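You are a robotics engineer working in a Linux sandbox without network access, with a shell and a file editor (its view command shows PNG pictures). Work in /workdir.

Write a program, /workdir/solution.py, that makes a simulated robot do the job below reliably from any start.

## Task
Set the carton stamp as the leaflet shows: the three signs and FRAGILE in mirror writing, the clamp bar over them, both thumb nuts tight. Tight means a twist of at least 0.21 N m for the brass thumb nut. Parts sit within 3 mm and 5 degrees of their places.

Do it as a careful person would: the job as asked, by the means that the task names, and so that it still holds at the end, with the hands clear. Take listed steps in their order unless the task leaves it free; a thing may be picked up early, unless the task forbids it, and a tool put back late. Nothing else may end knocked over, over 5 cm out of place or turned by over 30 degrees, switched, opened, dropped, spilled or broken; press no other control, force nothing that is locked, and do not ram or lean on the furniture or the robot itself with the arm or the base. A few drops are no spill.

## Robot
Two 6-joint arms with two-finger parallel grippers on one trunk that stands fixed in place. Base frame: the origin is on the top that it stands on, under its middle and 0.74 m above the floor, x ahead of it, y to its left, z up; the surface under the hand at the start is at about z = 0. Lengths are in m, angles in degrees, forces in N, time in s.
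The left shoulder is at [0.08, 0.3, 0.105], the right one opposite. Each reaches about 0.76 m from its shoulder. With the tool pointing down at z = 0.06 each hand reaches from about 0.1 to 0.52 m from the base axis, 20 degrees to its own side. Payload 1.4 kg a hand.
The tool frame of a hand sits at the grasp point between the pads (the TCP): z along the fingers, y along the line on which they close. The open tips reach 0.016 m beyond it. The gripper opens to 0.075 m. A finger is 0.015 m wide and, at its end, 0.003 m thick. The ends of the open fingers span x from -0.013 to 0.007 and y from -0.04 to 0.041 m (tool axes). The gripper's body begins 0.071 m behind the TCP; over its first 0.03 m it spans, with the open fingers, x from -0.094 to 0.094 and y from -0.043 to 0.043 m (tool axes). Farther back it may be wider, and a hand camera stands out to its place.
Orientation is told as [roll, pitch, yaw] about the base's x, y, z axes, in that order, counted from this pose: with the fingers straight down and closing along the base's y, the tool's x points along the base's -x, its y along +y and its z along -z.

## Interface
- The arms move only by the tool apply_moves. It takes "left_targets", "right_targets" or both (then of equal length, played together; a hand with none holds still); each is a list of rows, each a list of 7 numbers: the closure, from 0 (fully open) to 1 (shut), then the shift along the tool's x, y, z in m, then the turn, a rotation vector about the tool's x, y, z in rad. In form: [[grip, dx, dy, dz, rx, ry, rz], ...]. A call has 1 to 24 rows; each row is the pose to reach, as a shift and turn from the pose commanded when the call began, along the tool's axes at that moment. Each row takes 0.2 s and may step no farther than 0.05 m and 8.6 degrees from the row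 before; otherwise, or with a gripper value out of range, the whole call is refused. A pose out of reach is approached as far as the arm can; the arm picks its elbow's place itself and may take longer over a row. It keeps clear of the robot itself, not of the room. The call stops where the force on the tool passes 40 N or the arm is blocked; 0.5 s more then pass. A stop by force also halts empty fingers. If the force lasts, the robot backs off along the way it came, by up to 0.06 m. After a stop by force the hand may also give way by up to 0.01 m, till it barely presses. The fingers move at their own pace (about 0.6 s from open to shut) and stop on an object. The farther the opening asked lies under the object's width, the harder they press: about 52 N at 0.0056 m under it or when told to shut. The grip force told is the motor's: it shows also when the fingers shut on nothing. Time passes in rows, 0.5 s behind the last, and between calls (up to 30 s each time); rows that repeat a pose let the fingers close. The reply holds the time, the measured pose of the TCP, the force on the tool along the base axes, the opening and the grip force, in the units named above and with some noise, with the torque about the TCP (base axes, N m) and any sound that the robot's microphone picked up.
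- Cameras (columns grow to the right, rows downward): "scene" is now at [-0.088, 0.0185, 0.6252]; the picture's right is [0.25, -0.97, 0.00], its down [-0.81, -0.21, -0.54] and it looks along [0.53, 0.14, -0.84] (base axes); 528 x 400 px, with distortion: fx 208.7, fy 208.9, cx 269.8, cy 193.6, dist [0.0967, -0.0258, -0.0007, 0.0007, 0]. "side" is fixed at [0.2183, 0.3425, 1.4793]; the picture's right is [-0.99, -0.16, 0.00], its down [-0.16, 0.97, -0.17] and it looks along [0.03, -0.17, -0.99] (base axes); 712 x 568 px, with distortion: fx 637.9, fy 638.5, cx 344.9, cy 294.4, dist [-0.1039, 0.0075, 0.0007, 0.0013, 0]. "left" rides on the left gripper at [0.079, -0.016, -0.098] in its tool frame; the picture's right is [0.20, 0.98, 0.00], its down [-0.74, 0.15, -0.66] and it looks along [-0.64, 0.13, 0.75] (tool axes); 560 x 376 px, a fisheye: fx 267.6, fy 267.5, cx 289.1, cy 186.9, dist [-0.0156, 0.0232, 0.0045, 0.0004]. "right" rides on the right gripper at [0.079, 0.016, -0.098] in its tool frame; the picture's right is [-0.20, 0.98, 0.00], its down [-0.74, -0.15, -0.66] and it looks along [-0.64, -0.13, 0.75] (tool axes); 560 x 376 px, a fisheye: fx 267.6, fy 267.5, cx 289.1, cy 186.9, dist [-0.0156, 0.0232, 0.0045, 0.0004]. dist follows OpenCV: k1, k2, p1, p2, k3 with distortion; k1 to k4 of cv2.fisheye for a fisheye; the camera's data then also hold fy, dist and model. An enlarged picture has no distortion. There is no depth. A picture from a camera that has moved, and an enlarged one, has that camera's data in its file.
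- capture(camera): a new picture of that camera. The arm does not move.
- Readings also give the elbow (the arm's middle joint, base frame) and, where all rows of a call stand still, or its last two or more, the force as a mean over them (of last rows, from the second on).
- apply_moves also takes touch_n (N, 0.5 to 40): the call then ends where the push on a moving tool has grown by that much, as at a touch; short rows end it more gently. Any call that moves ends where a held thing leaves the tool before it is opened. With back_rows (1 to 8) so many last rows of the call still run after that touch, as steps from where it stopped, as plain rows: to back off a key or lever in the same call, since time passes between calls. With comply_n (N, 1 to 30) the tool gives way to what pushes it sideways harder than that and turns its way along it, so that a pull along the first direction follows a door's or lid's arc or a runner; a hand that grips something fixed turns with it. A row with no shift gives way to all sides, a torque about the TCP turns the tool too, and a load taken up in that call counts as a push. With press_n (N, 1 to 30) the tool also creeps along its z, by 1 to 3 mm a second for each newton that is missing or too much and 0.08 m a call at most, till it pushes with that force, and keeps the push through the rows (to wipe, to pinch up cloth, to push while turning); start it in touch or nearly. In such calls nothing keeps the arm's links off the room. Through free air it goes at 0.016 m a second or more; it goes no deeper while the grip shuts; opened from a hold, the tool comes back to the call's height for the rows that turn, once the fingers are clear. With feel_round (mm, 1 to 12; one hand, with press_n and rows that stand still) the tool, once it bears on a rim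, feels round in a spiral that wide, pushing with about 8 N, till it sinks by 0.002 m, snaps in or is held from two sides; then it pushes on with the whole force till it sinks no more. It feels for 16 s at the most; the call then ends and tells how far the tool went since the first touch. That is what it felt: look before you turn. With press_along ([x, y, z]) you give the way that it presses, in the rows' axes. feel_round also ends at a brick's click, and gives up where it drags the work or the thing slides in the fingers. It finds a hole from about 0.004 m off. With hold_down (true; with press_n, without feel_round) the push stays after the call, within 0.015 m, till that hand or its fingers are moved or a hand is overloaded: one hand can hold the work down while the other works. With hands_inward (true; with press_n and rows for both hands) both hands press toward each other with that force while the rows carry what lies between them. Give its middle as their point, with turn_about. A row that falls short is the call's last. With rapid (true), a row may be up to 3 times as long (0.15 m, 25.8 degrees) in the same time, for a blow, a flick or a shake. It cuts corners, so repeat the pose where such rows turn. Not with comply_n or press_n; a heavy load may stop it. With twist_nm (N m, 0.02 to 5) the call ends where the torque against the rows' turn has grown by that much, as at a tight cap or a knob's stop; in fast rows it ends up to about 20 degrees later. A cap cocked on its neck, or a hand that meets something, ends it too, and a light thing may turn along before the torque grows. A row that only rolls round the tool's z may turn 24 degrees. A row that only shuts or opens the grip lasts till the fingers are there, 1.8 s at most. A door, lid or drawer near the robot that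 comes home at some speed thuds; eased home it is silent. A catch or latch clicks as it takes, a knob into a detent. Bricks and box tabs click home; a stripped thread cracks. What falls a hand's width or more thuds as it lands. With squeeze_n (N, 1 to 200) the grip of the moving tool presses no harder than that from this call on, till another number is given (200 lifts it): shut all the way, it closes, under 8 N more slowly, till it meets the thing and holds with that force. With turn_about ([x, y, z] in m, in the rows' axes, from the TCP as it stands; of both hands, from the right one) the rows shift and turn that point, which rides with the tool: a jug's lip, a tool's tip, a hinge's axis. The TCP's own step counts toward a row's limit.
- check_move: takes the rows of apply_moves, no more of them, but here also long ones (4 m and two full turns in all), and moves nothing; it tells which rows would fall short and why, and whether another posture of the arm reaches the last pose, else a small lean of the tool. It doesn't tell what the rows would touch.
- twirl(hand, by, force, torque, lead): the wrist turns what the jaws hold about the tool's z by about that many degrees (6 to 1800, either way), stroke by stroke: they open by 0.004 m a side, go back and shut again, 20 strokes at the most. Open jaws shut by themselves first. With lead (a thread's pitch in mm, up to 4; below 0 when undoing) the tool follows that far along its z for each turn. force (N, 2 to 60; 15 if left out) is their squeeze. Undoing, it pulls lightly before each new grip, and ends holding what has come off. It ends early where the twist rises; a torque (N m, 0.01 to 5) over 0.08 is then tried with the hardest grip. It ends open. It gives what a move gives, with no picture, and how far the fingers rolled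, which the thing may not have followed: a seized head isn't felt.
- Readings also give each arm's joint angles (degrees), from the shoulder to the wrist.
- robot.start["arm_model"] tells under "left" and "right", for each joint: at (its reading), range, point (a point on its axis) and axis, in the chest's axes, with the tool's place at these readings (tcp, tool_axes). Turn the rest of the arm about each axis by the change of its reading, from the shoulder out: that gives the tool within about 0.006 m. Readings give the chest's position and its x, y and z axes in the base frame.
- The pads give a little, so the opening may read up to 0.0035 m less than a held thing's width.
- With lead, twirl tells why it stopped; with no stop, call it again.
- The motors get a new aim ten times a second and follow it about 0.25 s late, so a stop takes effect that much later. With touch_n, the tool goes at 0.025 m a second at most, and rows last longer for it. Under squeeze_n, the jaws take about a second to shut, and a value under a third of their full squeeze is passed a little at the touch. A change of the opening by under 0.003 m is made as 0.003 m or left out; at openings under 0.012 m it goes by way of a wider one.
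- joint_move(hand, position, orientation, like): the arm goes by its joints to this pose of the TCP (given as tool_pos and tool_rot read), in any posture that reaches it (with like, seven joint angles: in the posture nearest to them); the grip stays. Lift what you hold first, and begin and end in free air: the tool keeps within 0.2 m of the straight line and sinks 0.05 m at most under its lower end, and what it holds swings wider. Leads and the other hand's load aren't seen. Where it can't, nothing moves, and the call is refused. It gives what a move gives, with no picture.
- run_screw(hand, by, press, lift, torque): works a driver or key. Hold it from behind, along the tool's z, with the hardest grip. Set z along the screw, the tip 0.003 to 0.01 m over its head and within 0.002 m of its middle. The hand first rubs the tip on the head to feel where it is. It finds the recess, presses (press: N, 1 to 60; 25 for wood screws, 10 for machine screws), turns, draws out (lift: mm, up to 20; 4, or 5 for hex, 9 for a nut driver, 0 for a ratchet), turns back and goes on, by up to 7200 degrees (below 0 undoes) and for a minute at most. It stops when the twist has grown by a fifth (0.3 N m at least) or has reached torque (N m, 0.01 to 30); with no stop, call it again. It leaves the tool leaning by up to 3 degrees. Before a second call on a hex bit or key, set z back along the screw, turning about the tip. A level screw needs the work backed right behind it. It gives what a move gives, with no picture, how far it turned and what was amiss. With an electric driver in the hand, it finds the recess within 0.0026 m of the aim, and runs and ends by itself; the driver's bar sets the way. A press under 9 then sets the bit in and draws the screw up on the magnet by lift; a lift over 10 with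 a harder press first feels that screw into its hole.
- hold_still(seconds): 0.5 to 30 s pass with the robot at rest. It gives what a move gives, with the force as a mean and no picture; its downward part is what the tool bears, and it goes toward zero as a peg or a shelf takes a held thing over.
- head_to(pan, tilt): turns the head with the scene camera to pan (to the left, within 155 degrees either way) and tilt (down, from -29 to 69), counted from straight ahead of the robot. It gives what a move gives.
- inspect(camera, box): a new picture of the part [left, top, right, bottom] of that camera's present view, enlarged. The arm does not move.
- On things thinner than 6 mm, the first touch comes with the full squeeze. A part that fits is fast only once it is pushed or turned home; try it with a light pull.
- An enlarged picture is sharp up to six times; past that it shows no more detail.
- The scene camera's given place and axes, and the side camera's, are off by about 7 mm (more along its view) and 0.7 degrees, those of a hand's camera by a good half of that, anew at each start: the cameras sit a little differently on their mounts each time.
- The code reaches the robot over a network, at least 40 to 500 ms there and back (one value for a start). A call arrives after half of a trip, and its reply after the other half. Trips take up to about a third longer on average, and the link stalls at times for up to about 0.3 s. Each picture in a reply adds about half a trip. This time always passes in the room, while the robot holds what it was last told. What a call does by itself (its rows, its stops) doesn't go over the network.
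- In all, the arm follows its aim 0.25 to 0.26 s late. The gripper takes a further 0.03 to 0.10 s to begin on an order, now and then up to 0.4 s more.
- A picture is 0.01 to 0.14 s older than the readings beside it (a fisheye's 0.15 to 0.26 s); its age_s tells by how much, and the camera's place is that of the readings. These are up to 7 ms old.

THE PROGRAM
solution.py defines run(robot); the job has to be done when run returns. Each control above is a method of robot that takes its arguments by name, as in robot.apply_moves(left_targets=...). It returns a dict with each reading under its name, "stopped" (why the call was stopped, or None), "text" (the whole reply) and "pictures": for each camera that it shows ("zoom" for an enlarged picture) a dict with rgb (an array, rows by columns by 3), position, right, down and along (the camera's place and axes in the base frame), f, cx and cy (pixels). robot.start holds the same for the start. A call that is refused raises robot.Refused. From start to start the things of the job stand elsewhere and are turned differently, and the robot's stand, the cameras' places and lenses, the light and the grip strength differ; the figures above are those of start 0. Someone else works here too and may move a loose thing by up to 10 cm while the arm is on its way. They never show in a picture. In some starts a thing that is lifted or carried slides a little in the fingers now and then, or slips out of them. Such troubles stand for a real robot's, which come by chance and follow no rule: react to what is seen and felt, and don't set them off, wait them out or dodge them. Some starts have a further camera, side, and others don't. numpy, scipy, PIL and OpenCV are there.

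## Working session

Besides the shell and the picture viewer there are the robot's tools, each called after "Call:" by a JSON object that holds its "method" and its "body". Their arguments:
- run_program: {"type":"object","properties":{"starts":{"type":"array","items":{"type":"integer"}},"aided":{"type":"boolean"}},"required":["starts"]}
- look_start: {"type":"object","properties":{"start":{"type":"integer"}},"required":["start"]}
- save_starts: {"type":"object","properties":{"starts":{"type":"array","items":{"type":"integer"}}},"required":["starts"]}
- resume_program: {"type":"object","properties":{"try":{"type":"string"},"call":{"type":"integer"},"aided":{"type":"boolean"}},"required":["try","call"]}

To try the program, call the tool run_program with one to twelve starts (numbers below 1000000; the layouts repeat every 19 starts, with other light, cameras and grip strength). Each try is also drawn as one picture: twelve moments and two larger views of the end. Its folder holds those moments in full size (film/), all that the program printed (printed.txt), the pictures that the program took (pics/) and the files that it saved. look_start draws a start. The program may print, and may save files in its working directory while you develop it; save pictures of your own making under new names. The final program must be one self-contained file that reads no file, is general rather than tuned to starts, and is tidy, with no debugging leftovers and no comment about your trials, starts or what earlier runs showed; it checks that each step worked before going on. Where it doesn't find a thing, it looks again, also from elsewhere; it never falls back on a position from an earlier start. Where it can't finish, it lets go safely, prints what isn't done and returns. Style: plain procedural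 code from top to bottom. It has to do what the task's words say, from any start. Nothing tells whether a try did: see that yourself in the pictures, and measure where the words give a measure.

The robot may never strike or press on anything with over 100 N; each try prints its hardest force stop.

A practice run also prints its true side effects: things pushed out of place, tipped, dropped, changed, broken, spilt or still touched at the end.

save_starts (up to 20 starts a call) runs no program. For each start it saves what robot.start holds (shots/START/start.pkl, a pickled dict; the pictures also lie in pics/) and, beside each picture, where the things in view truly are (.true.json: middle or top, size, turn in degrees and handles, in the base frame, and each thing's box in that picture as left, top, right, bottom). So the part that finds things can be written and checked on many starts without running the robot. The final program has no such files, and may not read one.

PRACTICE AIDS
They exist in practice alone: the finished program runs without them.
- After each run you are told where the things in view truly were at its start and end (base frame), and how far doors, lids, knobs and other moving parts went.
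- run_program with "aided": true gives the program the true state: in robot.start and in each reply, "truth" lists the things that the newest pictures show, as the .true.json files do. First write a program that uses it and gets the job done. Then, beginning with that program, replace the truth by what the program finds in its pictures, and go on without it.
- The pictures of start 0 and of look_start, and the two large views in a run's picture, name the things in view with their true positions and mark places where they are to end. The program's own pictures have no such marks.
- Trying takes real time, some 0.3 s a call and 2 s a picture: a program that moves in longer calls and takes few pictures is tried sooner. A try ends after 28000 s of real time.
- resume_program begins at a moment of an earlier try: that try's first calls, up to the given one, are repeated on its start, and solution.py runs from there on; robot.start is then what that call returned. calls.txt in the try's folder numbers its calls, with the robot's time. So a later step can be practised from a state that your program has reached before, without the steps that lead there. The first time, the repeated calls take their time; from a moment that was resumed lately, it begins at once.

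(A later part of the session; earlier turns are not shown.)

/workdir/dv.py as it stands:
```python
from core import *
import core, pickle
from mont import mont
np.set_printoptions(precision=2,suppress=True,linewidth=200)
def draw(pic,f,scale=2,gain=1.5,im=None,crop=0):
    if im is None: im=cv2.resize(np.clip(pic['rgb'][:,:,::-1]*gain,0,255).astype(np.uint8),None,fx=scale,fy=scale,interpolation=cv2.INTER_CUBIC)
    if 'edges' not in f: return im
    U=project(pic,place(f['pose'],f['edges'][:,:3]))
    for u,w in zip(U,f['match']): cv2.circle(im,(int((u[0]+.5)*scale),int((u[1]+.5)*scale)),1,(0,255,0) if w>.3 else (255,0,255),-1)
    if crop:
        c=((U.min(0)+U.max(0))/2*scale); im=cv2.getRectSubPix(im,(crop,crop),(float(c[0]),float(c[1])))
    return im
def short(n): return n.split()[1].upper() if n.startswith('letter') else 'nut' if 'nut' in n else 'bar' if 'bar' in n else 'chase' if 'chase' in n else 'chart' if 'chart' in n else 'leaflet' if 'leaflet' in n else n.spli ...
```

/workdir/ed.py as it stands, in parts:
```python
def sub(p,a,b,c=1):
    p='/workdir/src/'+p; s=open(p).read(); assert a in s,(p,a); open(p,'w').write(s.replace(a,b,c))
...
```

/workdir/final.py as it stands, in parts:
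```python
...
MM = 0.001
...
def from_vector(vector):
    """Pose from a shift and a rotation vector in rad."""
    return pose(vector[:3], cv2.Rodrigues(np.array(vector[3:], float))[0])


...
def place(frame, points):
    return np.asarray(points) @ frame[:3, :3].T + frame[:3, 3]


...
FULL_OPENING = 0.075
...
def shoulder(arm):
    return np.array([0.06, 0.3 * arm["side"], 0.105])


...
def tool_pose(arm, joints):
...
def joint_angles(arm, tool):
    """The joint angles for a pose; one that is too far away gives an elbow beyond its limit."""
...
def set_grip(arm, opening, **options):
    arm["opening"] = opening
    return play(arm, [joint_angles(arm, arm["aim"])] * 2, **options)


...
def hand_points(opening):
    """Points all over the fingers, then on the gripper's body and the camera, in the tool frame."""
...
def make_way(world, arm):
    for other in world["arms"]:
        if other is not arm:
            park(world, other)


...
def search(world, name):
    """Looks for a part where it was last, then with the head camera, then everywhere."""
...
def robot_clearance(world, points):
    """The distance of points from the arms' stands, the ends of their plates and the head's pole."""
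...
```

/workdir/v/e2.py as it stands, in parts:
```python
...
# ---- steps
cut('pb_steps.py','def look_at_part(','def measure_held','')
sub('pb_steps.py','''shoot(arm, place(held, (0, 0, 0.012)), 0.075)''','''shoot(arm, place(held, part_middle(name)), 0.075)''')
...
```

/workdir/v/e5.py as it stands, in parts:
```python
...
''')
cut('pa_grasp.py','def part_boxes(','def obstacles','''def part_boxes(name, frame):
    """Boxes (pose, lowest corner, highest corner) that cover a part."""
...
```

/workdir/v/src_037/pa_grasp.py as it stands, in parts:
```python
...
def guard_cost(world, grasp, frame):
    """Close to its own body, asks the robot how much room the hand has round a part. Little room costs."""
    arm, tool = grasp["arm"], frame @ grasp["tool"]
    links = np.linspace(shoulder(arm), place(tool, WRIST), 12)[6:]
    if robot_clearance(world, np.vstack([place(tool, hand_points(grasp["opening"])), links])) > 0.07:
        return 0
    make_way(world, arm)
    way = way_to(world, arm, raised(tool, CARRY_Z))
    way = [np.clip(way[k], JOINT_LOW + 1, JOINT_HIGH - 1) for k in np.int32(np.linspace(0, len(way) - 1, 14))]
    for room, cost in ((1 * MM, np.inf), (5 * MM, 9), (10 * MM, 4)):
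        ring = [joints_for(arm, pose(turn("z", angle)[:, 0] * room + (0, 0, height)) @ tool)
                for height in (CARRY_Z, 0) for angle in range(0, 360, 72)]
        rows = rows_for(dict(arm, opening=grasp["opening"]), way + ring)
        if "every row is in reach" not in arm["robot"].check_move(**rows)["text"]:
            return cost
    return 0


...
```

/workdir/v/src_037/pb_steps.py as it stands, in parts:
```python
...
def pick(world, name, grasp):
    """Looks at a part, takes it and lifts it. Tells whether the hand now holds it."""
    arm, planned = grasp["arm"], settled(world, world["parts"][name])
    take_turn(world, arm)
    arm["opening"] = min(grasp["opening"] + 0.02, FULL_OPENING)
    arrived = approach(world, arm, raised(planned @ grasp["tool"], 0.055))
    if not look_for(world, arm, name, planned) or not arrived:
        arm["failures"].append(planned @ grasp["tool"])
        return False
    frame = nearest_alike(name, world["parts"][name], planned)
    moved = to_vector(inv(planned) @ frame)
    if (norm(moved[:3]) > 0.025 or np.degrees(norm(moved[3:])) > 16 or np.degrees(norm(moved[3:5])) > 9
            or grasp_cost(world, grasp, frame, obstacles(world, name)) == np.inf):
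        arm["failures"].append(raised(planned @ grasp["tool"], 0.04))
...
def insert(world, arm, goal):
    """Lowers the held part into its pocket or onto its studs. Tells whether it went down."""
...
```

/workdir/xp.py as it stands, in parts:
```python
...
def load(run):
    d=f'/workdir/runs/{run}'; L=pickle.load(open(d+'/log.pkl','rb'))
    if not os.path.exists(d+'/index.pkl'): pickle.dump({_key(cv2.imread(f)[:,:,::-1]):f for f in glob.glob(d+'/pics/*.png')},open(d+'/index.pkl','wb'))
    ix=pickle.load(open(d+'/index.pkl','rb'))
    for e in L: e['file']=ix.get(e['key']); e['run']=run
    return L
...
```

Call:
{"method": "run_program", "body": {"starts": [30,31,32,33,34,35,36,37,43,45], "aided": true}}

```text
start 30: the program ran to its end; ended at 1515 s after 797 calls; force stops 0; side effects: none; picture: runs/038_start30/film.png
truly, at the start (base frame, m): letter f type block middle [0.502, 0.205, 0.014], turned -171.0 degrees; letter r type block middle [0.237, 0.162, 0.014], turned 179.0 degrees; letter a type block middle [0.179, 0.293, 0.014], turned -169.0 degrees; letter g type block middle [0.326, 0.181, 0.014], turned -167.0 degrees; letter i type block middle [0.265, 0.359, 0.014], turned -8.0 degrees; letter l type block middle [0.42, 0.052, 0.014], turned 83.0 degrees; letter e type block middle [0.375, 0.265, 0.014], turned 21.0 degrees; arrows type block middle [0.346, -0.361, 0.014], turned -39.0 degrees; umbrella type block middle [0.153, -0.358, 0.014], turned 96.0 degrees; glass type block middle [0.461, -0.23, 0.014], turned -52.0 degrees; clamp bar middle [0.492, -0.024, 0.009], turned 84.0 degrees; brass thumb nut middle [0.367, -0.248, 0.006], turned 26.0 degrees; brass thumb nut middle [0.212, -0.243, 0.006], turned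 25.0 degrees; letter k type block middle [0.407, 0.31, 0.014], turned -90.0 degrees; letter p type block middle [0.275, 0.244, 0.014], turned 0.0 degrees; type setting chart middle [0.672, -0.282, 0.107], turned -95.0 degrees
truly, at the end (base frame, m): letter f type block middle [0.293, -0.126, 0.019], turned -90.0 degrees; letter r type block middle [0.293, -0.101, 0.019], turned -90.0 degrees; letter a type block middle [0.294, -0.075, 0.019], turned -90.0 degrees; letter g type block middle [0.294, -0.05, 0.019], turned -90.0 degrees; letter i type block middle [0.294, -0.025, 0.019], turned -90.0 degrees; letter l type block middle [0.294, 0.0, 0.019], turned -90.0 degrees; letter e type block middle [0.294, 0.026, 0.019], turned -90.0 degrees; arrows type block middle [0.353, -0.108, 0.019], turned -90.0 degrees; umbrella type block middle [0.352, -0.05, 0.019], turned -90.0 degrees; glass type block middle [0.352, 0.008, 0.019], turned -90.0 degrees; clamp bar middle [0.32, -0.05, 0.022], turned 90.0 degrees; brass thumb nut middle [0.32, -0.178, 0.025], turned 119.0 degrees; brass thumb nut middle [0.32, 0.078, 0.025], turned 91.0 degrees; letter p type block middle [0.275, 0.244, 0.014], turned 0.0 degrees; letter k type block middle [0.407, 0.31, 0.014], turned -90.0 degrees
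[278] SHORT ["left hand out of reach, approached as far as the arm can: row 9 (row 9: the arm would meet the robot's body; short by 0.006 m and 0.0 degrees)"] [[0.3, 0.5, 1.3]]
[308] SHORT ["left hand out of reach, approached as far as the arm can: row 12 (row 12: the arm would meet the robot's body; short by 0.007 m and 0.0 degrees)"] [[-0.4, 0.5, 0.8]]
[797] The stamp is set.

start 31: the program ran to its end; ended at 1541 s after 931 calls; force stops 0; side effects: none; picture: runs/038_start31/film.png
truly, at the start (base frame, m): letter f type block middle [0.187, 0.151, 0.014], turned -111.0 degrees; letter r type block middle [0.194, -0.023, 0.014], turned -100.0 degrees; letter a type block middle [0.276, 0.297, 0.014], turned -92.0 degrees; letter g type block middle [0.483, 0.276, 0.014], turned 23.0 degrees; letter i type block middle [0.496, 0.063, 0.014], turned -151.0 degrees; letter l type block middle [0.345, 0.308, 0.014], turned -133.0 degrees; letter e type block middle [0.437, 0.214, 0.014], turned 6.0 degrees; arrows type block middle [0.17, -0.311, 0.014], turned -92.0 degrees; umbrella type block middle [0.14, -0.085, 0.014], turned 90.0 degrees; glass type block middle [0.288, -0.511, 0.014], turned -82.0 degrees; clamp bar middle [0.416, 0.034, 0.009], turned -90.0 degrees; brass thumb nut middle [0.352, -0.305, 0.006], turned 45.0 degrees; brass thumb nut middle [0.362, -0.377, 0.006], turned -66.0 degrees; letter k type block middle [0.407, 0.31, 0.014], turned -90.0 degrees; letter p type block middle [0.275, 0.244, 0.014], turned 0.0 degrees; type setting chart middle [0.623, -0.304, 0.107], turned -75.0 degrees
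truly, at the end (base frame, m): letter f type block middle [0.294, -0.126, 0.019], turned -90.0 degrees; letter r type block middle [0.294, -0.101, 0.019], turned -90.0 degrees; letter a type block middle [0.294, -0.075, 0.019], turned -90.0 degrees; letter g type block middle [0.294, -0.05, 0.019], turned -90.0 degrees; letter i type block middle [0.294, -0.024, 0.019], turned 90.0 degrees; letter l type block middle [0.294, 0.001, 0.019], turned -90.0 degrees; letter e type block middle [0.294, 0.026, 0.019], turned -90.0 degrees; arrows type block middle [0.353, -0.108, 0.019], turned -90.0 degrees; umbrella type block middle [0.352, -0.05, 0.019], turned -90.0 degrees; glass type block middle [0.353, 0.008, 0.019], turned -90.0 degrees; clamp bar middle [0.319, -0.05, 0.022], turned -90.0 degrees; brass thumb nut middle [0.32, -0.178, 0.025], turned 147.0 degrees; brass thumb nut middle [0.32, 0.078, 0.025], turned -37.0 degrees; letter p type block middle [0.275, 0.244, 0.014], turned 0.0 degrees; letter k type block middle [0.407, 0.31, 0.014], turned -90.0 degrees
[147] SHORT ["right hand out of reach, approached as far as the arm can: row 9 (row 9: the arm would meet the robot's body; short by 0.007 m and 0.0 degrees)"] [[-0.4, -0.6, 1.6]]
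[195] SHORT ["right hand out of reach, approached as far as the arm can: row 12 (row 12: the arm would meet the robot's body; short by 0.005 m and 0.0 degrees)"] [[1.1, -0.4, 1.1]]
[265] SHORT ["right hand out of reach, approached as far as the arm can: row 9 (row 9: the arm would meet the robot's body; short by 0.006 m and 0.0 degrees)"] [[-1.3, -1.1, 1.5]]
[315] SHORT ["right hand out of reach, approached as far as the arm can: row 12 (row 12: the arm would meet the robot's body; short by 0.008 m and 0.0 degrees)"] [[1.4, -1.6, 1.6]]
[931] The stamp is set.

start 32: the program ran to its end; ended at 1325 s after 697 calls; force stops 0; side effects: none; picture: runs/038_start32/film.png
truly, at the start (base frame, m): letter f type block middle [0.409, 0.238, 0.014], turned -67.0 degrees; letter r type block middle [0.361, 0.48, 0.014], turned 163.0 degrees; letter a type block middle [0.37, 0.364, 0.014], turned 153.0 degrees; letter g type block middle [0.379, 0.307, 0.014], turned -34.0 degrees; letter i type block middle [0.43, 0.002, 0.014], turned 52.0 degrees; letter l type block middle [0.182, 0.276, 0.014], turned -64.0 degrees; letter e type block middle [0.272, 0.23, 0.014], turned 77.0 degrees; arrows type block middle [0.085, -0.123, 0.014], turned -8.0 degrees; umbrella type block middle [0.324, -0.263, 0.014], turned -99.0 degrees; glass type block middle [0.216, -0.06, 0.014], turned 30.0 degrees; clamp bar middle [0.498, 0.244, 0.009], turned -86.0 degrees; brass thumb nut middle [0.405, -0.268, 0.006], turned -168.0 degrees; brass thumb nut middle [0.276, -0.358, 0.006], turned 149.0 degrees; letter k type block middle [0.407, 0.41, 0.014], turned -90.0 degrees; letter p type block middle [0.275, 0.344, 0.014], turned 0.0 degrees; type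 setting chart middle [0.594, -0.163, 0.107], turned -87.0 degrees
truly, at the end (base frame, m): letter f type block middle [0.294, -0.026, 0.019], turned -90.0 degrees; letter r type block middle [0.294, -0.001, 0.019], turned -90.0 degrees; letter a type block middle [0.294, 0.025, 0.019], turned -90.0 degrees; letter g type block middle [0.294, 0.05, 0.019], turned -90.0 degrees; letter i type block middle [0.294, 0.075, 0.019], turned 90.0 degrees; letter l type block middle [0.294, 0.101, 0.019], turned -91.0 degrees; letter e type block middle [0.294, 0.126, 0.019], turned -90.0 degrees; arrows type block middle [0.353, -0.008, 0.019], turned -90.0 degrees; umbrella type block middle [0.353, 0.05, 0.019], turned -90.0 degrees; glass type block middle [0.353, 0.108, 0.019], turned -91.0 degrees; clamp bar middle [0.319, 0.051, 0.022], turned -90.0 degrees; brass thumb nut middle [0.32, 0.178, 0.025], turned -111.0 degrees; brass thumb nut middle [0.32, -0.078, 0.025], turned -108.0 degrees; letter p type block middle [0.275, 0.344, 0.014], turned 0.0 degrees; letter k type block middle [0.407, 0.41, 0.014], turned -90.0 degrees
[697] The stamp is set.

start 33: the program ran to its end; ended at 1419 s after 774 calls; force stops 0; side effects: none; picture: runs/038_start33/film.png
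truly, at the start (base frame, m): letter f type block middle [0.172, 0.003, 0.014], turned 48.0 degrees; letter r type block middle [0.225, 0.216, 0.014], turned -25.0 degrees; letter a type block middle [0.261, 0.292, 0.014], turned -78.0 degrees; letter g type block middle [0.345, 0.268, 0.014], turned -118.0 degrees; letter i type block middle [0.314, 0.399, 0.014], turned -161.0 degrees; letter l type block middle [0.298, 0.488, 0.014], turned -3.0 degrees; letter e type block middle [0.411, 0.3, 0.014], turned -22.0 degrees; arrows type block middle [0.41, -0.16, 0.014], turned -174.0 degrees; umbrella type block middle [0.527, -0.35, 0.014], turned -97.0 degrees; glass type block middle [0.526, -0.109, 0.014], turned 43.0 degrees; clamp bar middle [0.437, 0.031, 0.009], turned -96.0 degrees; brass thumb nut middle [0.2, -0.304, 0.006], turned -171.0 degrees; brass thumb nut middle [0.22, -0.203, 0.006], turned -69.0 degrees; letter k type block middle [0.407, 0.41, 0.014], turned -90.0 degrees; letter p type block middle [0.275, 0.344, 0.014], turned 0.0 degrees; carton stamp leaflet middle [0.602, 0.263, 0.133], turned -88.0 degrees
truly, at the end (base frame, m): letter f type block middle [0.294, -0.026, 0.019], turned -90.0 degrees; letter r type block middle [0.294, -0.001, 0.019], turned -90.0 degrees; letter a type block middle [0.294, 0.025, 0.019], turned -91.0 degrees; letter g type block middle [0.294, 0.05, 0.019], turned -91.0 degrees; letter i type block middle [0.294, 0.075, 0.019], turned 90.0 degrees; letter l type block middle [0.294, 0.101, 0.019], turned -91.0 degrees; letter e type block middle [0.294, 0.126, 0.019], turned -90.0 degrees; arrows type block middle [0.353, -0.008, 0.019], turned -90.0 degrees; umbrella type block middle [0.353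, 0.05, 0.019], turned -90.0 degrees; glass type block middle [0.353, 0.108, 0.019], turned -90.0 degrees; clamp bar middle [0.319, 0.05, 0.022], turned -90.0 degrees; brass thumb nut middle [0.32, -0.078, 0.025], turned -135.0 degrees; brass thumb nut middle [0.32, 0.178, 0.025], turned -23.0 degrees; letter p type block middle [0.275, 0.344, 0.014], turned 0.0 degrees; letter k type block middle [0.407, 0.41, 0.014], turned -90.0 degrees
[106] TOO CLOSE umbrella
[606] STOP apply_moves stopped in row 5 (right hand): the held thing left the tool; the commanded pose is now the measured one
[607] LOST after lift 0.0 None
[774] The stamp is set.

start 34: the program ran to its end; ended at 1285 s after 686 calls; force stops 0; side effects: none; picture: runs/038_start34/film.png
truly, at the start (base frame, m): letter f type block middle [0.365, 0.208, 0.014], turned -25.0 degrees; letter r type block middle [0.149, 0.073, 0.014], turned 81.0 degrees; letter a type block middle [0.212, 0.064, 0.014], turned 7.0 degrees; letter g type block middle [0.321, 0.409, 0.014], turned 138.0 degrees; letter i type block middle [0.332, 0.156, 0.014], turned 101.0 degrees; letter l type block middle [0.392, 0.264, 0.014], turned -134.0 degrees; letter e type block middle [0.154, 0.139, 0.014], turned -129.0 degrees; arrows type block middle [0.364, -0.388, 0.014], turned 126.0 degrees; umbrella type block middle [0.236, -0.249, 0.014], turned -168.0 degrees; glass type block middle [0.484, -0.353, 0.014], turned 164.0 degrees; clamp bar middle [0.471, 0.045, 0.009], turned -104.0 degrees; brass thumb nut middle [0.319, -0.316, 0.006], turned -26.0 degrees; brass thumb nut middle [0.444, -0.269, 0.006], turned 142.0 degrees; letter k type block middle [0.407, 0.31, 0.014], turned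 -90.0 degrees; letter p type block middle [0.275, 0.244, 0.014], turned 0.0 degrees; type setting chart middle [0.643, -0.31, 0.107], turned -100.0 degrees
truly, at the end (base frame, m): letter f type block middle [0.294, -0.126, 0.019], turned -90.0 degrees; letter r type block middle [0.294, -0.101, 0.019], turned -90.0 degrees; letter a type block middle [0.294, -0.075, 0.019], turned -90.0 degrees; letter g type block middle [0.294, -0.05, 0.019], turned -90.0 degrees; letter i type block middle [0.293, -0.025, 0.019], turned 90.0 degrees; letter l type block middle [0.294, 0.001, 0.019], turned -90.0 degrees; letter e type block middle [0.294, 0.026, 0.019], turned -90.0 degrees; arrows type block middle [0.352, -0.108, 0.019], turned -90.0 degrees; umbrella type block middle [0.352, -0.05, 0.019], turned -90.0 degrees; glass type block middle [0.353, 0.008, 0.019], turned -90.0 degrees; clamp bar middle [0.32, -0.049, 0.022], turned -90.0 degrees; brass thumb nut middle [0.32, -0.178, 0.025], turned 59.0 degrees; brass thumb nut middle [0.32, 0.078, 0.025], turned -2.0 degrees; letter p type block middle [0.275, 0.244, 0.014], turned 0.0 degrees; letter k type block middle [0.407, 0.31, 0.014], turned -90.0 degrees
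[686] The stamp is set.

start 35: the program ran to its end; ended at 1567 s after 821 calls; force stops 0; side effects: none; picture: runs/038_start35/film.png
truly, at the start (base frame, m): letter f type block middle [0.154, 0.062, 0.014], turned -35.0 degrees; letter r type block middle [0.193, 0.176, 0.014], turned -155.0 degrees; letter a type block middle [0.306, 0.168, 0.014], turned 149.0 degrees; letter g type block middle [0.447, 0.264, 0.014], turned 50.0 degrees; letter i type block middle [0.371, 0.22, 0.014], turned 107.0 degrees; letter l type block middle [0.235, 0.296, 0.014], turned -168.0 degrees; letter e type block middle [0.406, 0.363, 0.014], turned -64.0 degrees; arrows type block middle [0.186, -0.321, 0.014], turned -8.0 degrees; umbrella type block middle [0.224, -0.455, 0.014], turned 82.0 degrees; glass type block middle [0.179, -0.154, 0.014], turned 78.0 degrees; clamp bar middle [0.436, 0.016, 0.009], turned -88.0 degrees; brass thumb nut middle [0.436, -0.163, 0.006], turned -129.0 degrees; brass thumb nut middle [0.493, -0.431, 0.006], turned -148.0 degrees; letter k type block middle [0.407, 0.31, 0.014], turned -90.0 degrees; letter p type block middle [0.275, 0.244, 0.014], turned 0.0 degrees; type setting chart middle [0.624, -0.314, 0.107], turned -90.0 degrees
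truly, at the end (base frame, m): letter f type block middle [0.294, -0.126, 0.019], turned -89.0 degrees; letter r type block middle [0.294, -0.101, 0.019], turned -90.0 degrees; letter a type block middle [0.294, -0.075, 0.019], turned -90.0 degrees; letter g type block middle [0.294, -0.05, 0.019], turned -90.0 degrees; letter i type block middle [0.294, -0.025, 0.019], turned 90.0 degrees; letter l type block middle [0.294, 0.001, 0.019], turned -90.0 degrees; letter e type block middle [0.294, 0.026, 0.019], turned -90.0 degrees; arrows type block middle [0.352, -0.108, 0.019], turned -90.0 degrees; umbrella type block middle [0.353, -0.05, 0.019], turned -90.0 degrees; glass type block middle [0.353, 0.008, 0.019], turned -90.0 degrees; clamp bar middle [0.32, -0.051, 0.022], turned -90.0 degrees; brass thumb nut middle [0.32, -0.178, 0.025], turned -149.0 degrees; brass thumb nut middle [0.32, 0.078, 0.025], turned -96.0 degrees; letter p type block middle [0.275, 0.244, 0.014], turned 0.0 degrees; letter k type block middle [0.407, 0.31, 0.014], turned -90.0 degrees
[157] SHORT ["right hand out of reach, approached as far as the arm can: row 9 (row 9: the arm would meet the robot's body; short by 0.004 m and 0.0 degrees)"] [[0.4, -1.9, -0.1]]
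[677] STOP apply_moves stopped in row 5 (right hand): the held thing left the tool; the commanded pose is now the measured one
[678] LOST after lift 0.0 None
[821] The stamp is set.

start 36: the program ran to its end; ended at 1490 s after 736 calls; force stops 0; side effects: none; picture: runs/038_start36/film.png
truly, at the start (base frame, m): letter f type block middle [0.154, 0.397, 0.014], turned 117.0 degrees; letter r type block middle [0.499, 0.282, 0.014], turned -112.0 degrees; letter a type block middle [0.394, 0.248, 0.014], turned -54.0 degrees; letter g type block middle [0.199, 0.138, 0.014], turned -97.0 degrees; letter i type block middle [0.414, 0.51, 0.014], turned -62.0 degrees; letter l type block middle [0.333, 0.333, 0.014], turned 164.0 degrees; letter e type block middle [0.339, 0.271, 0.014], turned -53.0 degrees; arrows type block middle [0.345, -0.284, 0.014], turned 157.0 degrees; umbrella type block middle [0.249, -0.164, 0.014], turned -49.0 degrees; glass type block middle [0.172, -0.113, 0.014], turned 116.0 degrees; clamp bar middle [0.449, -0.022, 0.009], turned -83.0 degrees; brass thumb nut middle [0.132, -0.24, 0.006], turned -75.0 degrees; brass thumb nut middle [0.332, -0.183, 0.006], turned -47.0 degrees; letter k type block middle [0.407, 0.41, 0.014], turned -90.0 degrees; letter p type block middle [0.275, 0.344, 0.014], turned 0.0 degrees; carton stamp leaflet middle [0.638, 0.258, 0.133], turned -91.0 degrees
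truly, at the end (base frame, m): letter f type block middle [0.294, -0.026, 0.019], turned -90.0 degrees; letter r type block middle [0.294, -0.001, 0.019], turned -90.0 degrees; letter a type block middle [0.294, 0.025, 0.019], turned -90.0 degrees; letter g type block middle [0.294, 0.05, 0.019], turned -91.0 degrees; letter i type block middle [0.294, 0.076, 0.019], turned 89.0 degrees; letter l type block middle [0.294, 0.101, 0.019], turned -90.0 degrees; letter e type block middle [0.294, 0.126, 0.019], turned -90.0 degrees; arrows type block middle [0.352, -0.008, 0.019], turned -90.0 degrees; umbrella type block middle [0.353, 0.05, 0.019], turned -90.0 degrees; glass type block middle [0.353, 0.108, 0.019], turned -90.0 degrees; clamp bar middle [0.32, 0.051, 0.022], turned -90.0 degrees; brass thumb nut middle [0.32, -0.078, 0.025], turned 47.0 degrees; brass thumb nut middle [0.32, 0.178, 0.025], turned -22.0 degrees; letter p type block middle [0.275, 0.344, 0.014], turned 0.0 degrees; letter k type block middle [0.407, 0.41, 0.014], turned -90.0 degrees
[348] STOP apply_moves stopped in row 17 (right hand): the arm was blocked (arm near the robot's body); the commanded pose is now the
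[736] The stamp is set.

start 37: the program ran to its end; ended at 1588 s after 788 calls; force stops 0; side effects: none; picture: runs/038_start37/film.png
truly, at the start (base frame, m): letter f type block middle [0.392, 0.104, 0.014], turned 54.0 degrees; letter r type block middle [0.352, 0.203, 0.014], turned -158.0 degrees; letter a type block middle [0.183, 0.137, 0.014], turned -72.0 degrees; letter g type block middle [0.328, 0.046, 0.014], turned -141.0 degrees; letter i type block middle [0.176, 0.008, 0.014], turned 60.0 degrees; letter l type block middle [0.207, 0.193, 0.014], turned -21.0 degrees; letter e type block middle [0.452, 0.123, 0.014], turned 47.0 degrees; arrows type block middle [0.191, -0.456, 0.014], turned 13.0 degrees; umbrella type block middle [0.114, -0.435, 0.014], turned 35.0 degrees; glass type block middle [0.521, -0.238, 0.014], turned -114.0 degrees; clamp bar middle [0.434, -0.152, 0.009], turned -94.0 degrees; brass thumb nut middle [0.443, -0.365, 0.006], turned 77.0 degrees; brass thumb nut middle [0.178, -0.221, 0.006], turned 126.0 degrees; letter k type block middle [0.407, 0.21, 0.014], turned -90.0 degrees; iron type chase middle [0.327, -0.15, 0.015], turned -90.0 degrees; letter p type block middle [0.275, 0.144, 0.014], turned 0.0 degrees
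truly, at the end (base frame, m): letter f type block middle [0.294, -0.226, 0.019], turned -90.0 degrees; letter r type block middle [0.294, -0.201, 0.019], turned -90.0 degrees; letter a type block middle [0.294, -0.175, 0.019], turned -90.0 degrees; letter g type block middle [0.294, -0.15, 0.019], turned -90.0 degrees; letter i type block middle [0.294, -0.125, 0.019], turned 90.0 degrees; letter l type block middle [0.294, -0.099, 0.019], turned -90.0 degrees; letter e type block middle [0.294, -0.074, 0.019], turned -90.0 degrees; arrows type block middle [0.353, -0.208, 0.019], turned -90.0 degrees; umbrella type block middle [0.353, -0.15, 0.019], turned -90.0 degrees; glass type block middle [0.353, -0.092, 0.019], turned -90.0 degrees; clamp bar middle [0.319, -0.151, 0.022], turned -90.0 degrees; brass thumb nut middle [0.32, -0.022, 0.025], turned 108.0 degrees; brass thumb nut middle [0.32, -0.278, 0.025], turned 98.0 degrees; letter p type block middle [0.275, 0.144, 0.014], turned 0.0 degrees; letter k type block middle [0.407, 0.21, 0.014], turned -90.0 degrees; iron type chase middle [0.327, -0.15, 0.015], turned -90.0 degrees
[788] The stamp is set.

start 43: the program ran to its end; ended at 1364 s after 811 calls; force stops 0; side effects: none; picture: runs/038_start43/film.png
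truly, at the start (base frame, m): letter f type block middle [0.431, 0.04, 0.014], turned -15.0 degrees; letter r type block middle [0.486, 0.036, 0.014], turned 59.0 degrees; letter a type block middle [0.449, -0.022, 0.014], turned 132.0 degrees; letter g type block middle [0.167, -0.209, 0.014], turned -43.0 degrees; letter i type block middle [0.058, -0.11, 0.014], turned 137.0 degrees; letter l type block middle [0.367, 0.177, 0.014], turned 28.0 degrees; letter e type block middle [0.091, 0.151, 0.014], turned 178.0 degrees; arrows type block middle [0.435, -0.44, 0.014], turned 1.0 degrees; umbrella type block middle [0.186, -0.547, 0.014], turned 111.0 degrees; glass type block middle [0.318, -0.675, 0.014], turned 179.0 degrees; clamp bar middle [0.463, -0.246, 0.009], turned 96.0 degrees; brass thumb nut middle [0.195, -0.365, 0.006], turned -134.0 degrees; brass thumb nut middle [0.436, -0.531, 0.006], turned -80.0 degrees; iron type chase middle [0.327, -0.25, 0.015], turned -90.0 degrees; letter k type block middle [0.407, 0.11, 0.014], turned -90.0 degrees; letter p type block middle [0.275, 0.044, 0.014], turned 0.0 degrees
truly, at the end (base frame, m): letter f type block middle [0.294, -0.326, 0.019], turned -90.0 degrees; letter r type block middle [0.294, -0.3, 0.019], turned -90.0 degrees; letter a type block middle [0.294, -0.275, 0.019], turned -89.0 degrees; letter g type block middle [0.294, -0.25, 0.019], turned -90.0 degrees; letter i type block middle [0.294, -0.224, 0.019], turned 90.0 degrees; letter l type block middle [0.294, -0.199, 0.019], turned -90.0 degrees; letter e type block middle [0.294, -0.174, 0.019], turned -90.0 degrees; arrows type block middle [0.352, -0.308, 0.019], turned -90.0 degrees; umbrella type block middle [0.352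, -0.249, 0.019], turned -90.0 degrees; glass type block middle [0.352, -0.192, 0.019], turned -90.0 degrees; clamp bar middle [0.319, -0.249, 0.022], turned 90.0 degrees; brass thumb nut middle [0.32, -0.122, 0.025], turned -52.0 degrees; brass thumb nut middle [0.32, -0.378, 0.025], turned -105.0 degrees; iron type chase middle [0.327, -0.25, 0.015], turned -90.0 degrees
[390] SHORT ["right hand out of reach, approached as far as the arm can: row 13 (row 13: the arm would meet the robot's body; short by 0.007 m and 0.0 degrees)"] [[-0.6, -1.6, 0.2]]
[811] The stamp is set.

start 45: the program ran to its end; ended at 1273 s after 891 calls; force stops 0; side effects: none; picture: runs/038_start45/film.png
truly, at the start (base frame, m): letter f type block middle [0.056, 0.14, 0.014], turned -2.0 degrees; letter r type block middle [0.131, 0.231, 0.014], turned 81.0 degrees; letter a type block middle [0.245, 0.045, 0.014], turned -23.0 degrees; letter g type block middle [0.438, 0.093, 0.014], turned 19.0 degrees; letter i type block middle [0.497, 0.129, 0.014], turned 61.0 degrees; letter l type block middle [0.321, 0.177, 0.014], turned -172.0 degrees; letter e type block middle [0.384, 0.051, 0.014], turned 138.0 degrees; arrows type block middle [0.182, -0.228, 0.014], turned 17.0 degrees; umbrella type block middle [0.235, -0.379, 0.014], turned -145.0 degrees; glass type block middle [0.455, -0.361, 0.014], turned -136.0 degrees; clamp bar middle [0.473, -0.138, 0.009], turned 78.0 degrees; brass thumb nut middle [0.441, -0.515, 0.006], turned 99.0 degrees; brass thumb nut middle [0.366, -0.378, 0.006], turned -179.0 degrees; letter k type block middle [0.407, 0.21, 0.014], turned -90.0 degrees; iron type chase middle [0.327, -0.15, 0.015], turned -90.0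 degrees; letter p type block middle [0.275, 0.144, 0.014], turned 0.0 degrees
truly, at the end (base frame, m): letter f type block middle [0.294, -0.226, 0.019], turned -90.0 degrees; letter r type block middle [0.294, -0.201, 0.019], turned -91.0 degrees; letter a type block middle [0.294, -0.175, 0.019], turned -90.0 degrees; letter g type block middle [0.294, -0.15, 0.019], turned -90.0 degrees; letter i type block middle [0.294, -0.124, 0.019], turned -90.0 degrees; letter l type block middle [0.294, -0.099, 0.019], turned -90.0 degrees; letter e type block middle [0.294, -0.073, 0.019], turned -90.0 degrees; arrows type block middle [0.353, -0.208, 0.019], turned -90.0 degrees; umbrella type block middle [0.353, -0.15, 0.019], turned -90.0 degrees; glass type block middle [0.352, -0.092, 0.019], turned -90.0 degrees; clamp bar middle [0.32, -0.151, 0.022], turned 90.0 degrees; brass thumb nut middle [0.32, -0.022, 0.025], turned 144.0 degrees; brass thumb nut middle [0.32, -0.278, 0.025], turned -111.0 degrees; letter p type block middle [0.275, 0.144, 0.014], turned 0.0 degrees; iron type chase middle [0.327, -0.15, 0.015], turned -90.0 degrees
[891] The stamp is set.
```

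```bash
cd /workdir; cat > t25.py <<'E'
from xp import *
np.set_printoptions(precision=0,suppress=True,linewidth=200)
for a in sys.argv[1:]:
    run,n=a.split(':'); n=int(n); C=pickle.load(open(f'runs/{run}/calls.pkl','rb'))
    c=[c for c in C if c['n']==n][0]; k=list(c['args'])[0]; h=k.split('_')[0]; r=c['reply']; arm=dict(side=1 if h=='left' else -1)
    rows=c['args'][k]; T=[c['aims'][h]@from_vector(np.array(x[1:])) for x in rows]
    import re; m=re.search(r'row (\d+)',r['stopped'] or r['text']); j=int(m[1])-1
    pl=[l.split('PLAN')[1].strip() for l in open(f'runs/{run}/trace.txt') if 'PLAN' in l and int(l[1:].split()[0])<n][-1]
    print(a,pl[:60],'| rows',len(rows),'op',round((1-rows[0][0])*75),'F',r[h+'_force'],r[h+'_torque'])
    for i in sorted({max(j-2,0),j,len(T)-1}): print('    ',i+1,T[i][:3,3]*1e3,joint_angles(arm,T[i]),'r',round(norm((T[i][:3,3]-shoulder(arm))[:2])*1e3))
    print('     got',np.array(r[h+'_tool_pos'])*1e3,np.array(r[h+'_joint angles']))
E
python3 t25.py 038_start36:348 031_start17:503 038_start30:278 038_start30:308 038_start31:147 038_start35:157 038_start43:390 2>&1 | tail -40
```

```text
038_start36:348 first nut 607.4 right 330 16.278820596099706 [ 0.25 -0.2   0 | rows 18 op 60 F [-0.3, -0.6, -1.2] [-0.01, -0.03, 0.0]
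     15 [ 139. -237.   82.] [ 18. -19. 134.  79.  88.  44.] r 101
     17 [ 135. -240.   73.] [ 19. -17. 135.  78.  89.  45.] r 96
     18 [ 135. -240.   73.] [ 19. -17. 135.  78.  89.  45.] r 96
     got [ 138. -237.   84.] [ 18. -19.   0. 134.  79.  88.  44.]
031_start17:503 first nut 972.0 right 330 16.278820596099706 [ 0.19 -0.08  0 | rows 24 op 60 F [0.0, -0.1, -1.3] [-0.03, -0.03, 0.01]
     21 [ 138. -238.   82.] [ 18. -19. 134.  79.  89.  44.] r 100
     23 [ 134. -240.   72.] [ 19. -17. 135.  78.  90.  45.] r 95
     24 [ 134. -240.   72.] [ 19. -17. 135.  78.  90.  45.] r 95
     got [ 138. -237.   83.] [ 18. -19.   0. 134.  79.  88.  44.]
038_start30:278 A 397.6 left 0 0.0 [0.19 0.04 0.  ] | rows 14 op 32 F [0.3, 0.5, 1.3] [-0.01, 0.04, -0.01]
     7 [178. 286.  77.] [ 25. -36. 140.  71.  90. -56.] r 119
     9 [178. 286.  66.] [ 25. -36. 142.  69.  90. -56.] r 119
     14 [178. 286.  32.] [ 25. -35. 150.  60.  90. -56.] r 119
     got [178. 285.  74.] [ 25. -36.   0. 140.  71.  90. -56.]
038_start30:308 A 469.7 left 180 11.0 [0.19 0.04 0.  ] | rows 14 op 35 F [-0.4, 0.5, 0.8] [-0.02, 0.05, 0.0]
     10 [177. 296.  53.] [-18. -28. 142.  72.  92.  82.] r 117
     12 [177. 296.  35.] [-18. -27. 146.  67.  92.  82.] r 117
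     14 [177. 296.  31.] [-18. -27. 147.  66.  92.  82.] r 117
     got [177. 295.  44.] [-18. -28.   0. 144.  70.  91.  82.]
038_start31:147 arrows 193.0 right 270 24.0 [ 0.36 -0.1   0.01] | rows 14 op 46 F [-0.4, -0.6, 1.6] [0.04, -0.02, 0.02]
     7 [ 176. -299.   79.] [-46. -15. 139.  77.  71.  43.] r 116
     9 [ 175. -299.   68.] [-46. -14. 141.  74.  71.  43.] r 115
     14 [ 175. -298.   35.] [-46. -10. 146.  65.  71.  43.] r 115
     got [ 177. -300.   76.] [-46. -15.   0. 139.  76.  70.  43.]
038_start35:157 arrows 203.9 right 0 12.0 [ 0.34 -0.11  0.01] | rows 14 op 50 F [0.4, -1.9, -0.1] [0.0, 0.05, 0.03]
     7 [ 183. -321.   74.] [ 24. -29. 140.  72. 101. -57.] r 124
     9 [ 183. -321.   62.] [ 24. -28. 143.  69. 101. -57.] r 124
     14 [ 182. -321.   29.] [ 24. -25. 149.  60. 101. -57.] r 124
     got [ 183. -320.   68.] [ 24. -28.   0. 142.  71. 101. -57.]
038_start43:390 E 588.3 right 90 0.0 [ 0.29 -0.18  0.01] | rows 16 op 32 F [-0.6, -1.6, 0.2] [-0.06, 0.07, 0.03]
     11 [ 78. 154.  61.] [82. 43. 60. 76. 88. 87.] r 455
     13 [ 78. 154.  38.] [82. 43. 65. 71. 88. 87.] r 454
     16 [ 78. 154.  27.] [82. 44. 67. 69. 88. 87.] r 454
     got [ 79. 155.  52.] [81. 43.  0. 63. 74. 88. 86.]
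```

```bash
cd /workdir && cat >> t25.py <<'E'
    w=dict(arms=[dict(side=1),dict(side=-1)]); op=(1-rows[0][0])*.075
    got=tool_pose(arm,np.delete(r[h+'_joint angles'],2))
    print('     clear at got',[round(robot_clearance(w,place(got,hand_points(round(op+d,3))))*1e3) for d in (-.02,0,.02)],'at end',[round(robot_clearance(w,place(T[-1],hand_points(round(op+d,3))))*1e3) for d in (-.02,0,.02)])
E
python3 t25.py 038_start36:348 031_start17:503 038_start30:278 038_start30:308 038_start31:147 038_start31:195 038_start31:265 038_start31:315 038_start35:157 038_start43:390 2>&1 | grep clear; awk -F'[][ ]' '$2>=346 && $2<=400' runs/038_start36/trace.txt | grep "PLAN\|grasp\|look" | cut -c1-100
```

```text
     clear at got [24, 16, 7] at end [20, 11, 3]
     clear at got [24, 15, 7] at end [19, 10, 2]
     clear at got [19, 19, 13] at end [12, 12, 11]
     clear at got [31, 28, 18] at end [31, 28, 18]
     clear at got [27, 22, 12] at end [18, 16, 7]
     clear at got [35, 25, 16] at end [32, 24, 14]
     clear at got [28, 22, 13] at end [18, 16, 7]
     clear at got [34, 25, 16] at end [32, 23, 14]
     clear at got [26, 21, 11] at end [21, 19, 9]
     clear at got [20, 12, 5] at end [14, 5, -4]
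[347 607] PLAN first nut 607.4 right 330 16.278820596099706 [ 0.25 -0.2   0.  ]
[350 630] look first nut 0.79 [-0.2  1.6  3.5] 0.2
[386 646] PLAN first nut 645.6 right 0 26.40075756488817 [ 0.25 -0.2   0.  ]
[390 657] look first nut 0.81 [-0.4  1.3  3.3] 0.5
[391 662] grasp [-1.1 -0.2  0.3]
[400 681] PLAN first nut 680.7 right 0 0.0 [ 0.32 -0.08  0.02]
```

```bash
cd /workdir && cat > /tmp/e4.py <<'E'
import sys; sys.path.insert(0,'/workdir')
from ed import *
sub('pa_grasp.py','''    make_way(world, arm)
    way = way_to''','''    make_way(world, arm)
    if abs(arm["width"] - grasp["opening"]) > 5 * MM:
        set_grip(arm, grasp["opening"])
    way = way_to''')
sub('pb_steps.py','''    arm["opening"] = min(grasp["opening"] + 0.02, FULL_OPENING)
    arrived''','''    roomy = robot_clearance(world, place(planned @ grasp["tool"], hand_points(FULL_OPENING))) > 0.025
    set_grip(arm, min(grasp["opening"] + 0.02 * roomy, FULL_OPENING))
    arrived''')
E
python3 /tmp/e4.py && ./build.sh && python3 mkfinal.py | head -2; grep -B6 -A12 "TOO CLOSE" runs/038_start33/trace.txt | grep -v "chase\|glyph" | cut -c1-110; python3 t18.py runs/038*/trace.txt | tail -6
```

```text
unused ['run']
2209 lines; long: []
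[97 180] grasp [-2.1 -0.4 -6.2]
[99 185] grasp [-0.5  0.1 -4.2]
[101 191] grasp [ 0.6 -0.4 -2. ]
[102 192] width 0.039
[104 194] held umbrella 0.58 [ 0.3 -0.3 -2.9 -0.1  0.1 -0.1]
[106 200] held umbrella 0.69 [ 0.1  0.1 -0.2  0.   0.   0.1]
[106 200] TOO CLOSE umbrella
[108 205] held umbrella 0.59 [-0.1  0.1  0.1 -0.1 -0.2 -0.1]
[112 212] PLAN umbrella 211.8 right 0 10.0 [0.34 0.05 0.01]
[115 215] look umbrella 0.73 [-0.2  0.3  0.3] 0.6
[116 218] grasp [-0.2  0.1 -0.5]
[117 220] width 0.039
[119 222] held umbrella 0.59 [ 1.  -0.1 -0.5 -0.   1.5  0. ]
[121 226] held umbrella 0.7 [-0.2 -0.1  0.1  0.  -1.4  0.1]
[122 226]   nudge [0. 0.]
[123 230]   line [[-0.7, -0.8, -1.8], [-0.7, -0.8, -1.5]]
[125 235]   line [[-0.3, -0.0, -1.1], [-0.2, -0.1, -1.0]]
sight 140 [0.62 0.68 0.75 0.86 0.94 0.96 0.96]
head chase 10 [0.83 0.83 0.84 0.86 0.94 0.95 0.95]
grasp 195 [ 0.1   0.39  0.6   1.2   2.98 19.78 39.3 ]
wrench angle 20 [14.   14.   15.8  18.   20.   22.48 24.  ]
wrench Nm 20 [0.51 0.51 0.51 0.53 0.56 0.58 0.58]
{'sign': '30/32', 'letter': '70/87', 'bar': '10/10', 'nut': '20/27'}
```

Call:
{"method": "run_program", "body": {"starts": [49,50,55,64], "aided": true}}

```text
start 49: the program ran to its end; ended at 1442 s after 767 calls; force stops 0; side effects: none; picture: runs/039_start49/film.png
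truly, at the start (base frame, m): letter f type block middle [0.502, 0.205, 0.014], turned -171.0 degrees; letter r type block middle [0.237, 0.162, 0.014], turned 179.0 degrees; letter a type block middle [0.179, 0.293, 0.014], turned -169.0 degrees; letter g type block middle [0.326, 0.181, 0.014], turned -167.0 degrees; letter i type block middle [0.265, 0.359, 0.014], turned -8.0 degrees; letter l type block middle [0.42, 0.052, 0.014], turned 83.0 degrees; letter e type block middle [0.375, 0.265, 0.014], turned 21.0 degrees; arrows type block middle [0.346, -0.361, 0.014], turned -39.0 degrees; umbrella type block middle [0.153, -0.358, 0.014], turned 96.0 degrees; glass type block middle [0.461, -0.23, 0.014], turned -52.0 degrees; clamp bar middle [0.492, -0.024, 0.009], turned 84.0 degrees; brass thumb nut middle [0.367, -0.248, 0.006], turned 26.0 degrees; brass thumb nut middle [0.212, -0.243, 0.006], turned 25.0 degrees; letter k type block middle [0.407, 0.31, 0.014], turned -90.0 degrees; letter p type block middle [0.275, 0.244, 0.014], turned 0.0 degrees; type setting chart middle [0.672, -0.282, 0.107], turned -95.0 degrees
truly, at the end (base frame, m): letter f type block middle [0.293, -0.126, 0.019], turned -90.0 degrees; letter r type block middle [0.293, -0.101, 0.019], turned -90.0 degrees; letter a type block middle [0.293, -0.075, 0.019], turned -90.0 degrees; letter g type block middle [0.293, -0.05, 0.019], turned -90.0 degrees; letter i type block middle [0.294, -0.025, 0.019], turned -90.0 degrees; letter l type block middle [0.294, 0.001, 0.019], turned -90.0 degrees; letter e type block middle [0.294, 0.026, 0.019], turned -90.0 degrees; arrows type block middle [0.353, -0.108, 0.019], turned -90.0 degrees; umbrella type block middle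 [0.352, -0.05, 0.019], turned -90.0 degrees; glass type block middle [0.352, 0.008, 0.019], turned -90.0 degrees; clamp bar middle [0.32, -0.049, 0.022], turned 90.0 degrees; brass thumb nut middle [0.32, 0.078, 0.025], turned -179.0 degrees; brass thumb nut middle [0.319, -0.178, 0.025], turned 31.0 degrees; letter p type block middle [0.275, 0.244, 0.014], turned 0.0 degrees; letter k type block middle [0.407, 0.31, 0.014], turned -90.0 degrees
[767] The stamp is set.

start 50: the program ran to its end; ended at 1599 s after 798 calls; force stops 0; side effects: none; picture: runs/039_start50/film.png
truly, at the start (base frame, m): letter f type block middle [0.187, 0.151, 0.014], turned -111.0 degrees; letter r type block middle [0.194, -0.023, 0.014], turned -100.0 degrees; letter a type block middle [0.276, 0.297, 0.014], turned -92.0 degrees; letter g type block middle [0.483, 0.276, 0.014], turned 23.0 degrees; letter i type block middle [0.496, 0.063, 0.014], turned -151.0 degrees; letter l type block middle [0.345, 0.308, 0.014], turned -133.0 degrees; letter e type block middle [0.437, 0.214, 0.014], turned 6.0 degrees; arrows type block middle [0.17, -0.311, 0.014], turned -92.0 degrees; umbrella type block middle [0.14, -0.085, 0.014], turned 90.0 degrees; glass type block middle [0.288, -0.511, 0.014], turned -82.0 degrees; clamp bar middle [0.416, 0.034, 0.009], turned -90.0 degrees; brass thumb nut middle [0.352, -0.305, 0.006], turned 45.0 degrees; brass thumb nut middle [0.362, -0.377, 0.006], turned -66.0 degrees; letter k type block middle [0.407, 0.31, 0.014], turned -90.0 degrees; letter p type block middle [0.275, 0.244, 0.014], turned 0.0 degrees; type setting chart middle [0.623, -0.304, 0.107], turned -75.0 degrees
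truly, at the end (base frame, m): letter f type block middle [0.294, -0.126, 0.019], turned -90.0 degrees; letter r type block middle [0.294, -0.1, 0.019], turned -90.0 degrees; letter a type block middle [0.294, -0.075, 0.019], turned -90.0 degrees; letter g type block middle [0.294, -0.05, 0.019], turned -90.0 degrees; letter i type block middle [0.294, -0.024, 0.019], turned 90.0 degrees; letter l type block middle [0.294, 0.001, 0.019], turned -90.0 degrees; letter e type block middle [0.294, 0.026, 0.019], turned -90.0 degrees; arrows type block middle [0.353, -0.108, 0.019], turned -90.0 degrees; umbrella type block middle [0.353, -0.05, 0.019], turned -90.0 degrees; glass type block middle [0.353, 0.008, 0.019], turned -90.0 degrees; clamp bar middle [0.32, -0.051, 0.022], turned -90.0 degrees; brass thumb nut middle [0.32, -0.178, 0.025], turned 118.0 degrees; brass thumb nut middle [0.32, 0.078, 0.025], turned -37.0 degrees; letter p type block middle [0.275, 0.244, 0.014], turned 0.0 degrees; letter k type block middle [0.407, 0.31, 0.014], turned -90.0 degrees
[798] The stamp is set.

start 55: the program ran to its end; ended at 1209 s after 694 calls; force stops 0; side effects: none; picture: runs/039_start55/film.png
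truly, at the start (base frame, m): letter f type block middle [0.154, 0.397, 0.014], turned 117.0 degrees; letter r type block middle [0.499, 0.282, 0.014], turned -112.0 degrees; letter a type block middle [0.394, 0.248, 0.014], turned -54.0 degrees; letter g type block middle [0.199, 0.138, 0.014], turned -97.0 degrees; letter i type block middle [0.414, 0.51, 0.014], turned -62.0 degrees; letter l type block middle [0.333, 0.333, 0.014], turned 164.0 degrees; letter e type block middle [0.339, 0.271, 0.014], turned -53.0 degrees; arrows type block middle [0.345, -0.284, 0.014], turned 157.0 degrees; umbrella type block middle [0.249, -0.164, 0.014], turned -49.0 degrees; glass type block middle [0.172, -0.113, 0.014], turned 116.0 degrees; clamp bar middle [0.449, -0.022, 0.009], turned -83.0 degrees; brass thumb nut middle [0.132, -0.24, 0.006], turned -75.0 degrees; brass thumb nut middle [0.332, -0.183, 0.006], turned -47.0 degrees; letter k type block middle [0.407, 0.41, 0.014], turned -90.0 degrees; letter p type block middle [0.275, 0.344, 0.014], turned 0.0 degrees; carton stamp leaflet middle [0.638, 0.258, 0.133], turned -91.0 degrees
truly, at the end (base frame, m): letter f type block middle [0.294, -0.026, 0.019], turned -90.0 degrees; letter r type block middle [0.294, -0.001, 0.019], turned -90.0 degrees; letter a type block middle [0.294, 0.025, 0.019], turned -90.0 degrees; letter g type block middle [0.294, 0.05, 0.019], turned -90.0 degrees; letter i type block middle [0.294, 0.075, 0.019], turned 89.0 degrees; letter l type block middle [0.294, 0.101, 0.019], turned -90.0 degrees; letter e type block middle [0.294, 0.126, 0.019], turned -90.0 degrees; arrows type block middle [0.353, -0.008, 0.019], turned -90.0 degrees; umbrella type block middle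 [0.353, 0.05, 0.019], turned -90.0 degrees; glass type block middle [0.353, 0.108, 0.019], turned -90.0 degrees; clamp bar middle [0.32, 0.051, 0.022], turned -90.0 degrees; brass thumb nut middle [0.132, -0.24, 0.006], turned -75.0 degrees; brass thumb nut middle [0.32, -0.078, 0.025], turned 74.0 degrees; letter p type block middle [0.275, 0.344, 0.014], turned 0.0 degrees; letter k type block middle [0.407, 0.41, 0.014], turned -90.0 degrees
[694] Not done: second nut

start 64: the program ran to its end; ended at 1313 s after 793 calls; force stops 0; side effects: none; picture: runs/039_start64/film.png
truly, at the start (base frame, m): letter f type block middle [0.056, 0.14, 0.014], turned -2.0 degrees; letter r type block middle [0.131, 0.231, 0.014], turned 81.0 degrees; letter a type block middle [0.245, 0.045, 0.014], turned -23.0 degrees; letter g type block middle [0.438, 0.093, 0.014], turned 19.0 degrees; letter i type block middle [0.497, 0.129, 0.014], turned 61.0 degrees; letter l type block middle [0.321, 0.177, 0.014], turned -172.0 degrees; letter e type block middle [0.384, 0.051, 0.014], turned 138.0 degrees; arrows type block middle [0.182, -0.228, 0.014], turned 17.0 degrees; umbrella type block middle [0.235, -0.379, 0.014], turned -145.0 degrees; glass type block middle [0.455, -0.361, 0.014], turned -136.0 degrees; clamp bar middle [0.473, -0.138, 0.009], turned 78.0 degrees; brass thumb nut middle [0.441, -0.515, 0.006], turned 99.0 degrees; brass thumb nut middle [0.366, -0.378, 0.006], turned -179.0 degrees; letter k type block middle [0.407, 0.21, 0.014], turned -90.0 degrees; iron type chase middle [0.327, -0.15, 0.015], turned -90.0 degrees; letter p type block middle [0.275, 0.144, 0.014], turned 0.0 degrees
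truly, at the end (base frame, m): letter f type block middle [0.294, -0.226, 0.019], turned -90.0 degrees; letter r type block middle [0.294, -0.201, 0.019], turned -90.0 degrees; letter a type block middle [0.294, -0.175, 0.019], turned -90.0 degrees; letter g type block middle [0.294, -0.15, 0.019], turned -90.0 degrees; letter i type block middle [0.294, -0.124, 0.019], turned -90.0 degrees; letter l type block middle [0.294, -0.099, 0.019], turned -90.0 degrees; letter e type block middle [0.294, -0.074, 0.019], turned -90.0 degrees; arrows type block middle [0.353, -0.208, 0.019], turned -90.0 degrees; umbrella type block middle [0.352, -0.15, 0.019], turned -90.0 degrees; glass type block middle [0.352, -0.092, 0.019], turned -90.0 degrees; clamp bar middle [0.319, -0.151, 0.022], turned 90.0 degrees; brass thumb nut middle [0.32, -0.278, 0.025], turned 98.0 degrees; brass thumb nut middle [0.32, -0.022, 0.025], turned -67.0 degrees; letter p type block middle [0.275, 0.144, 0.014], turned 0.0 degrees; iron type chase middle [0.327, -0.15, 0.015], turned -90.0 degrees
[793] The stamp is set.
```

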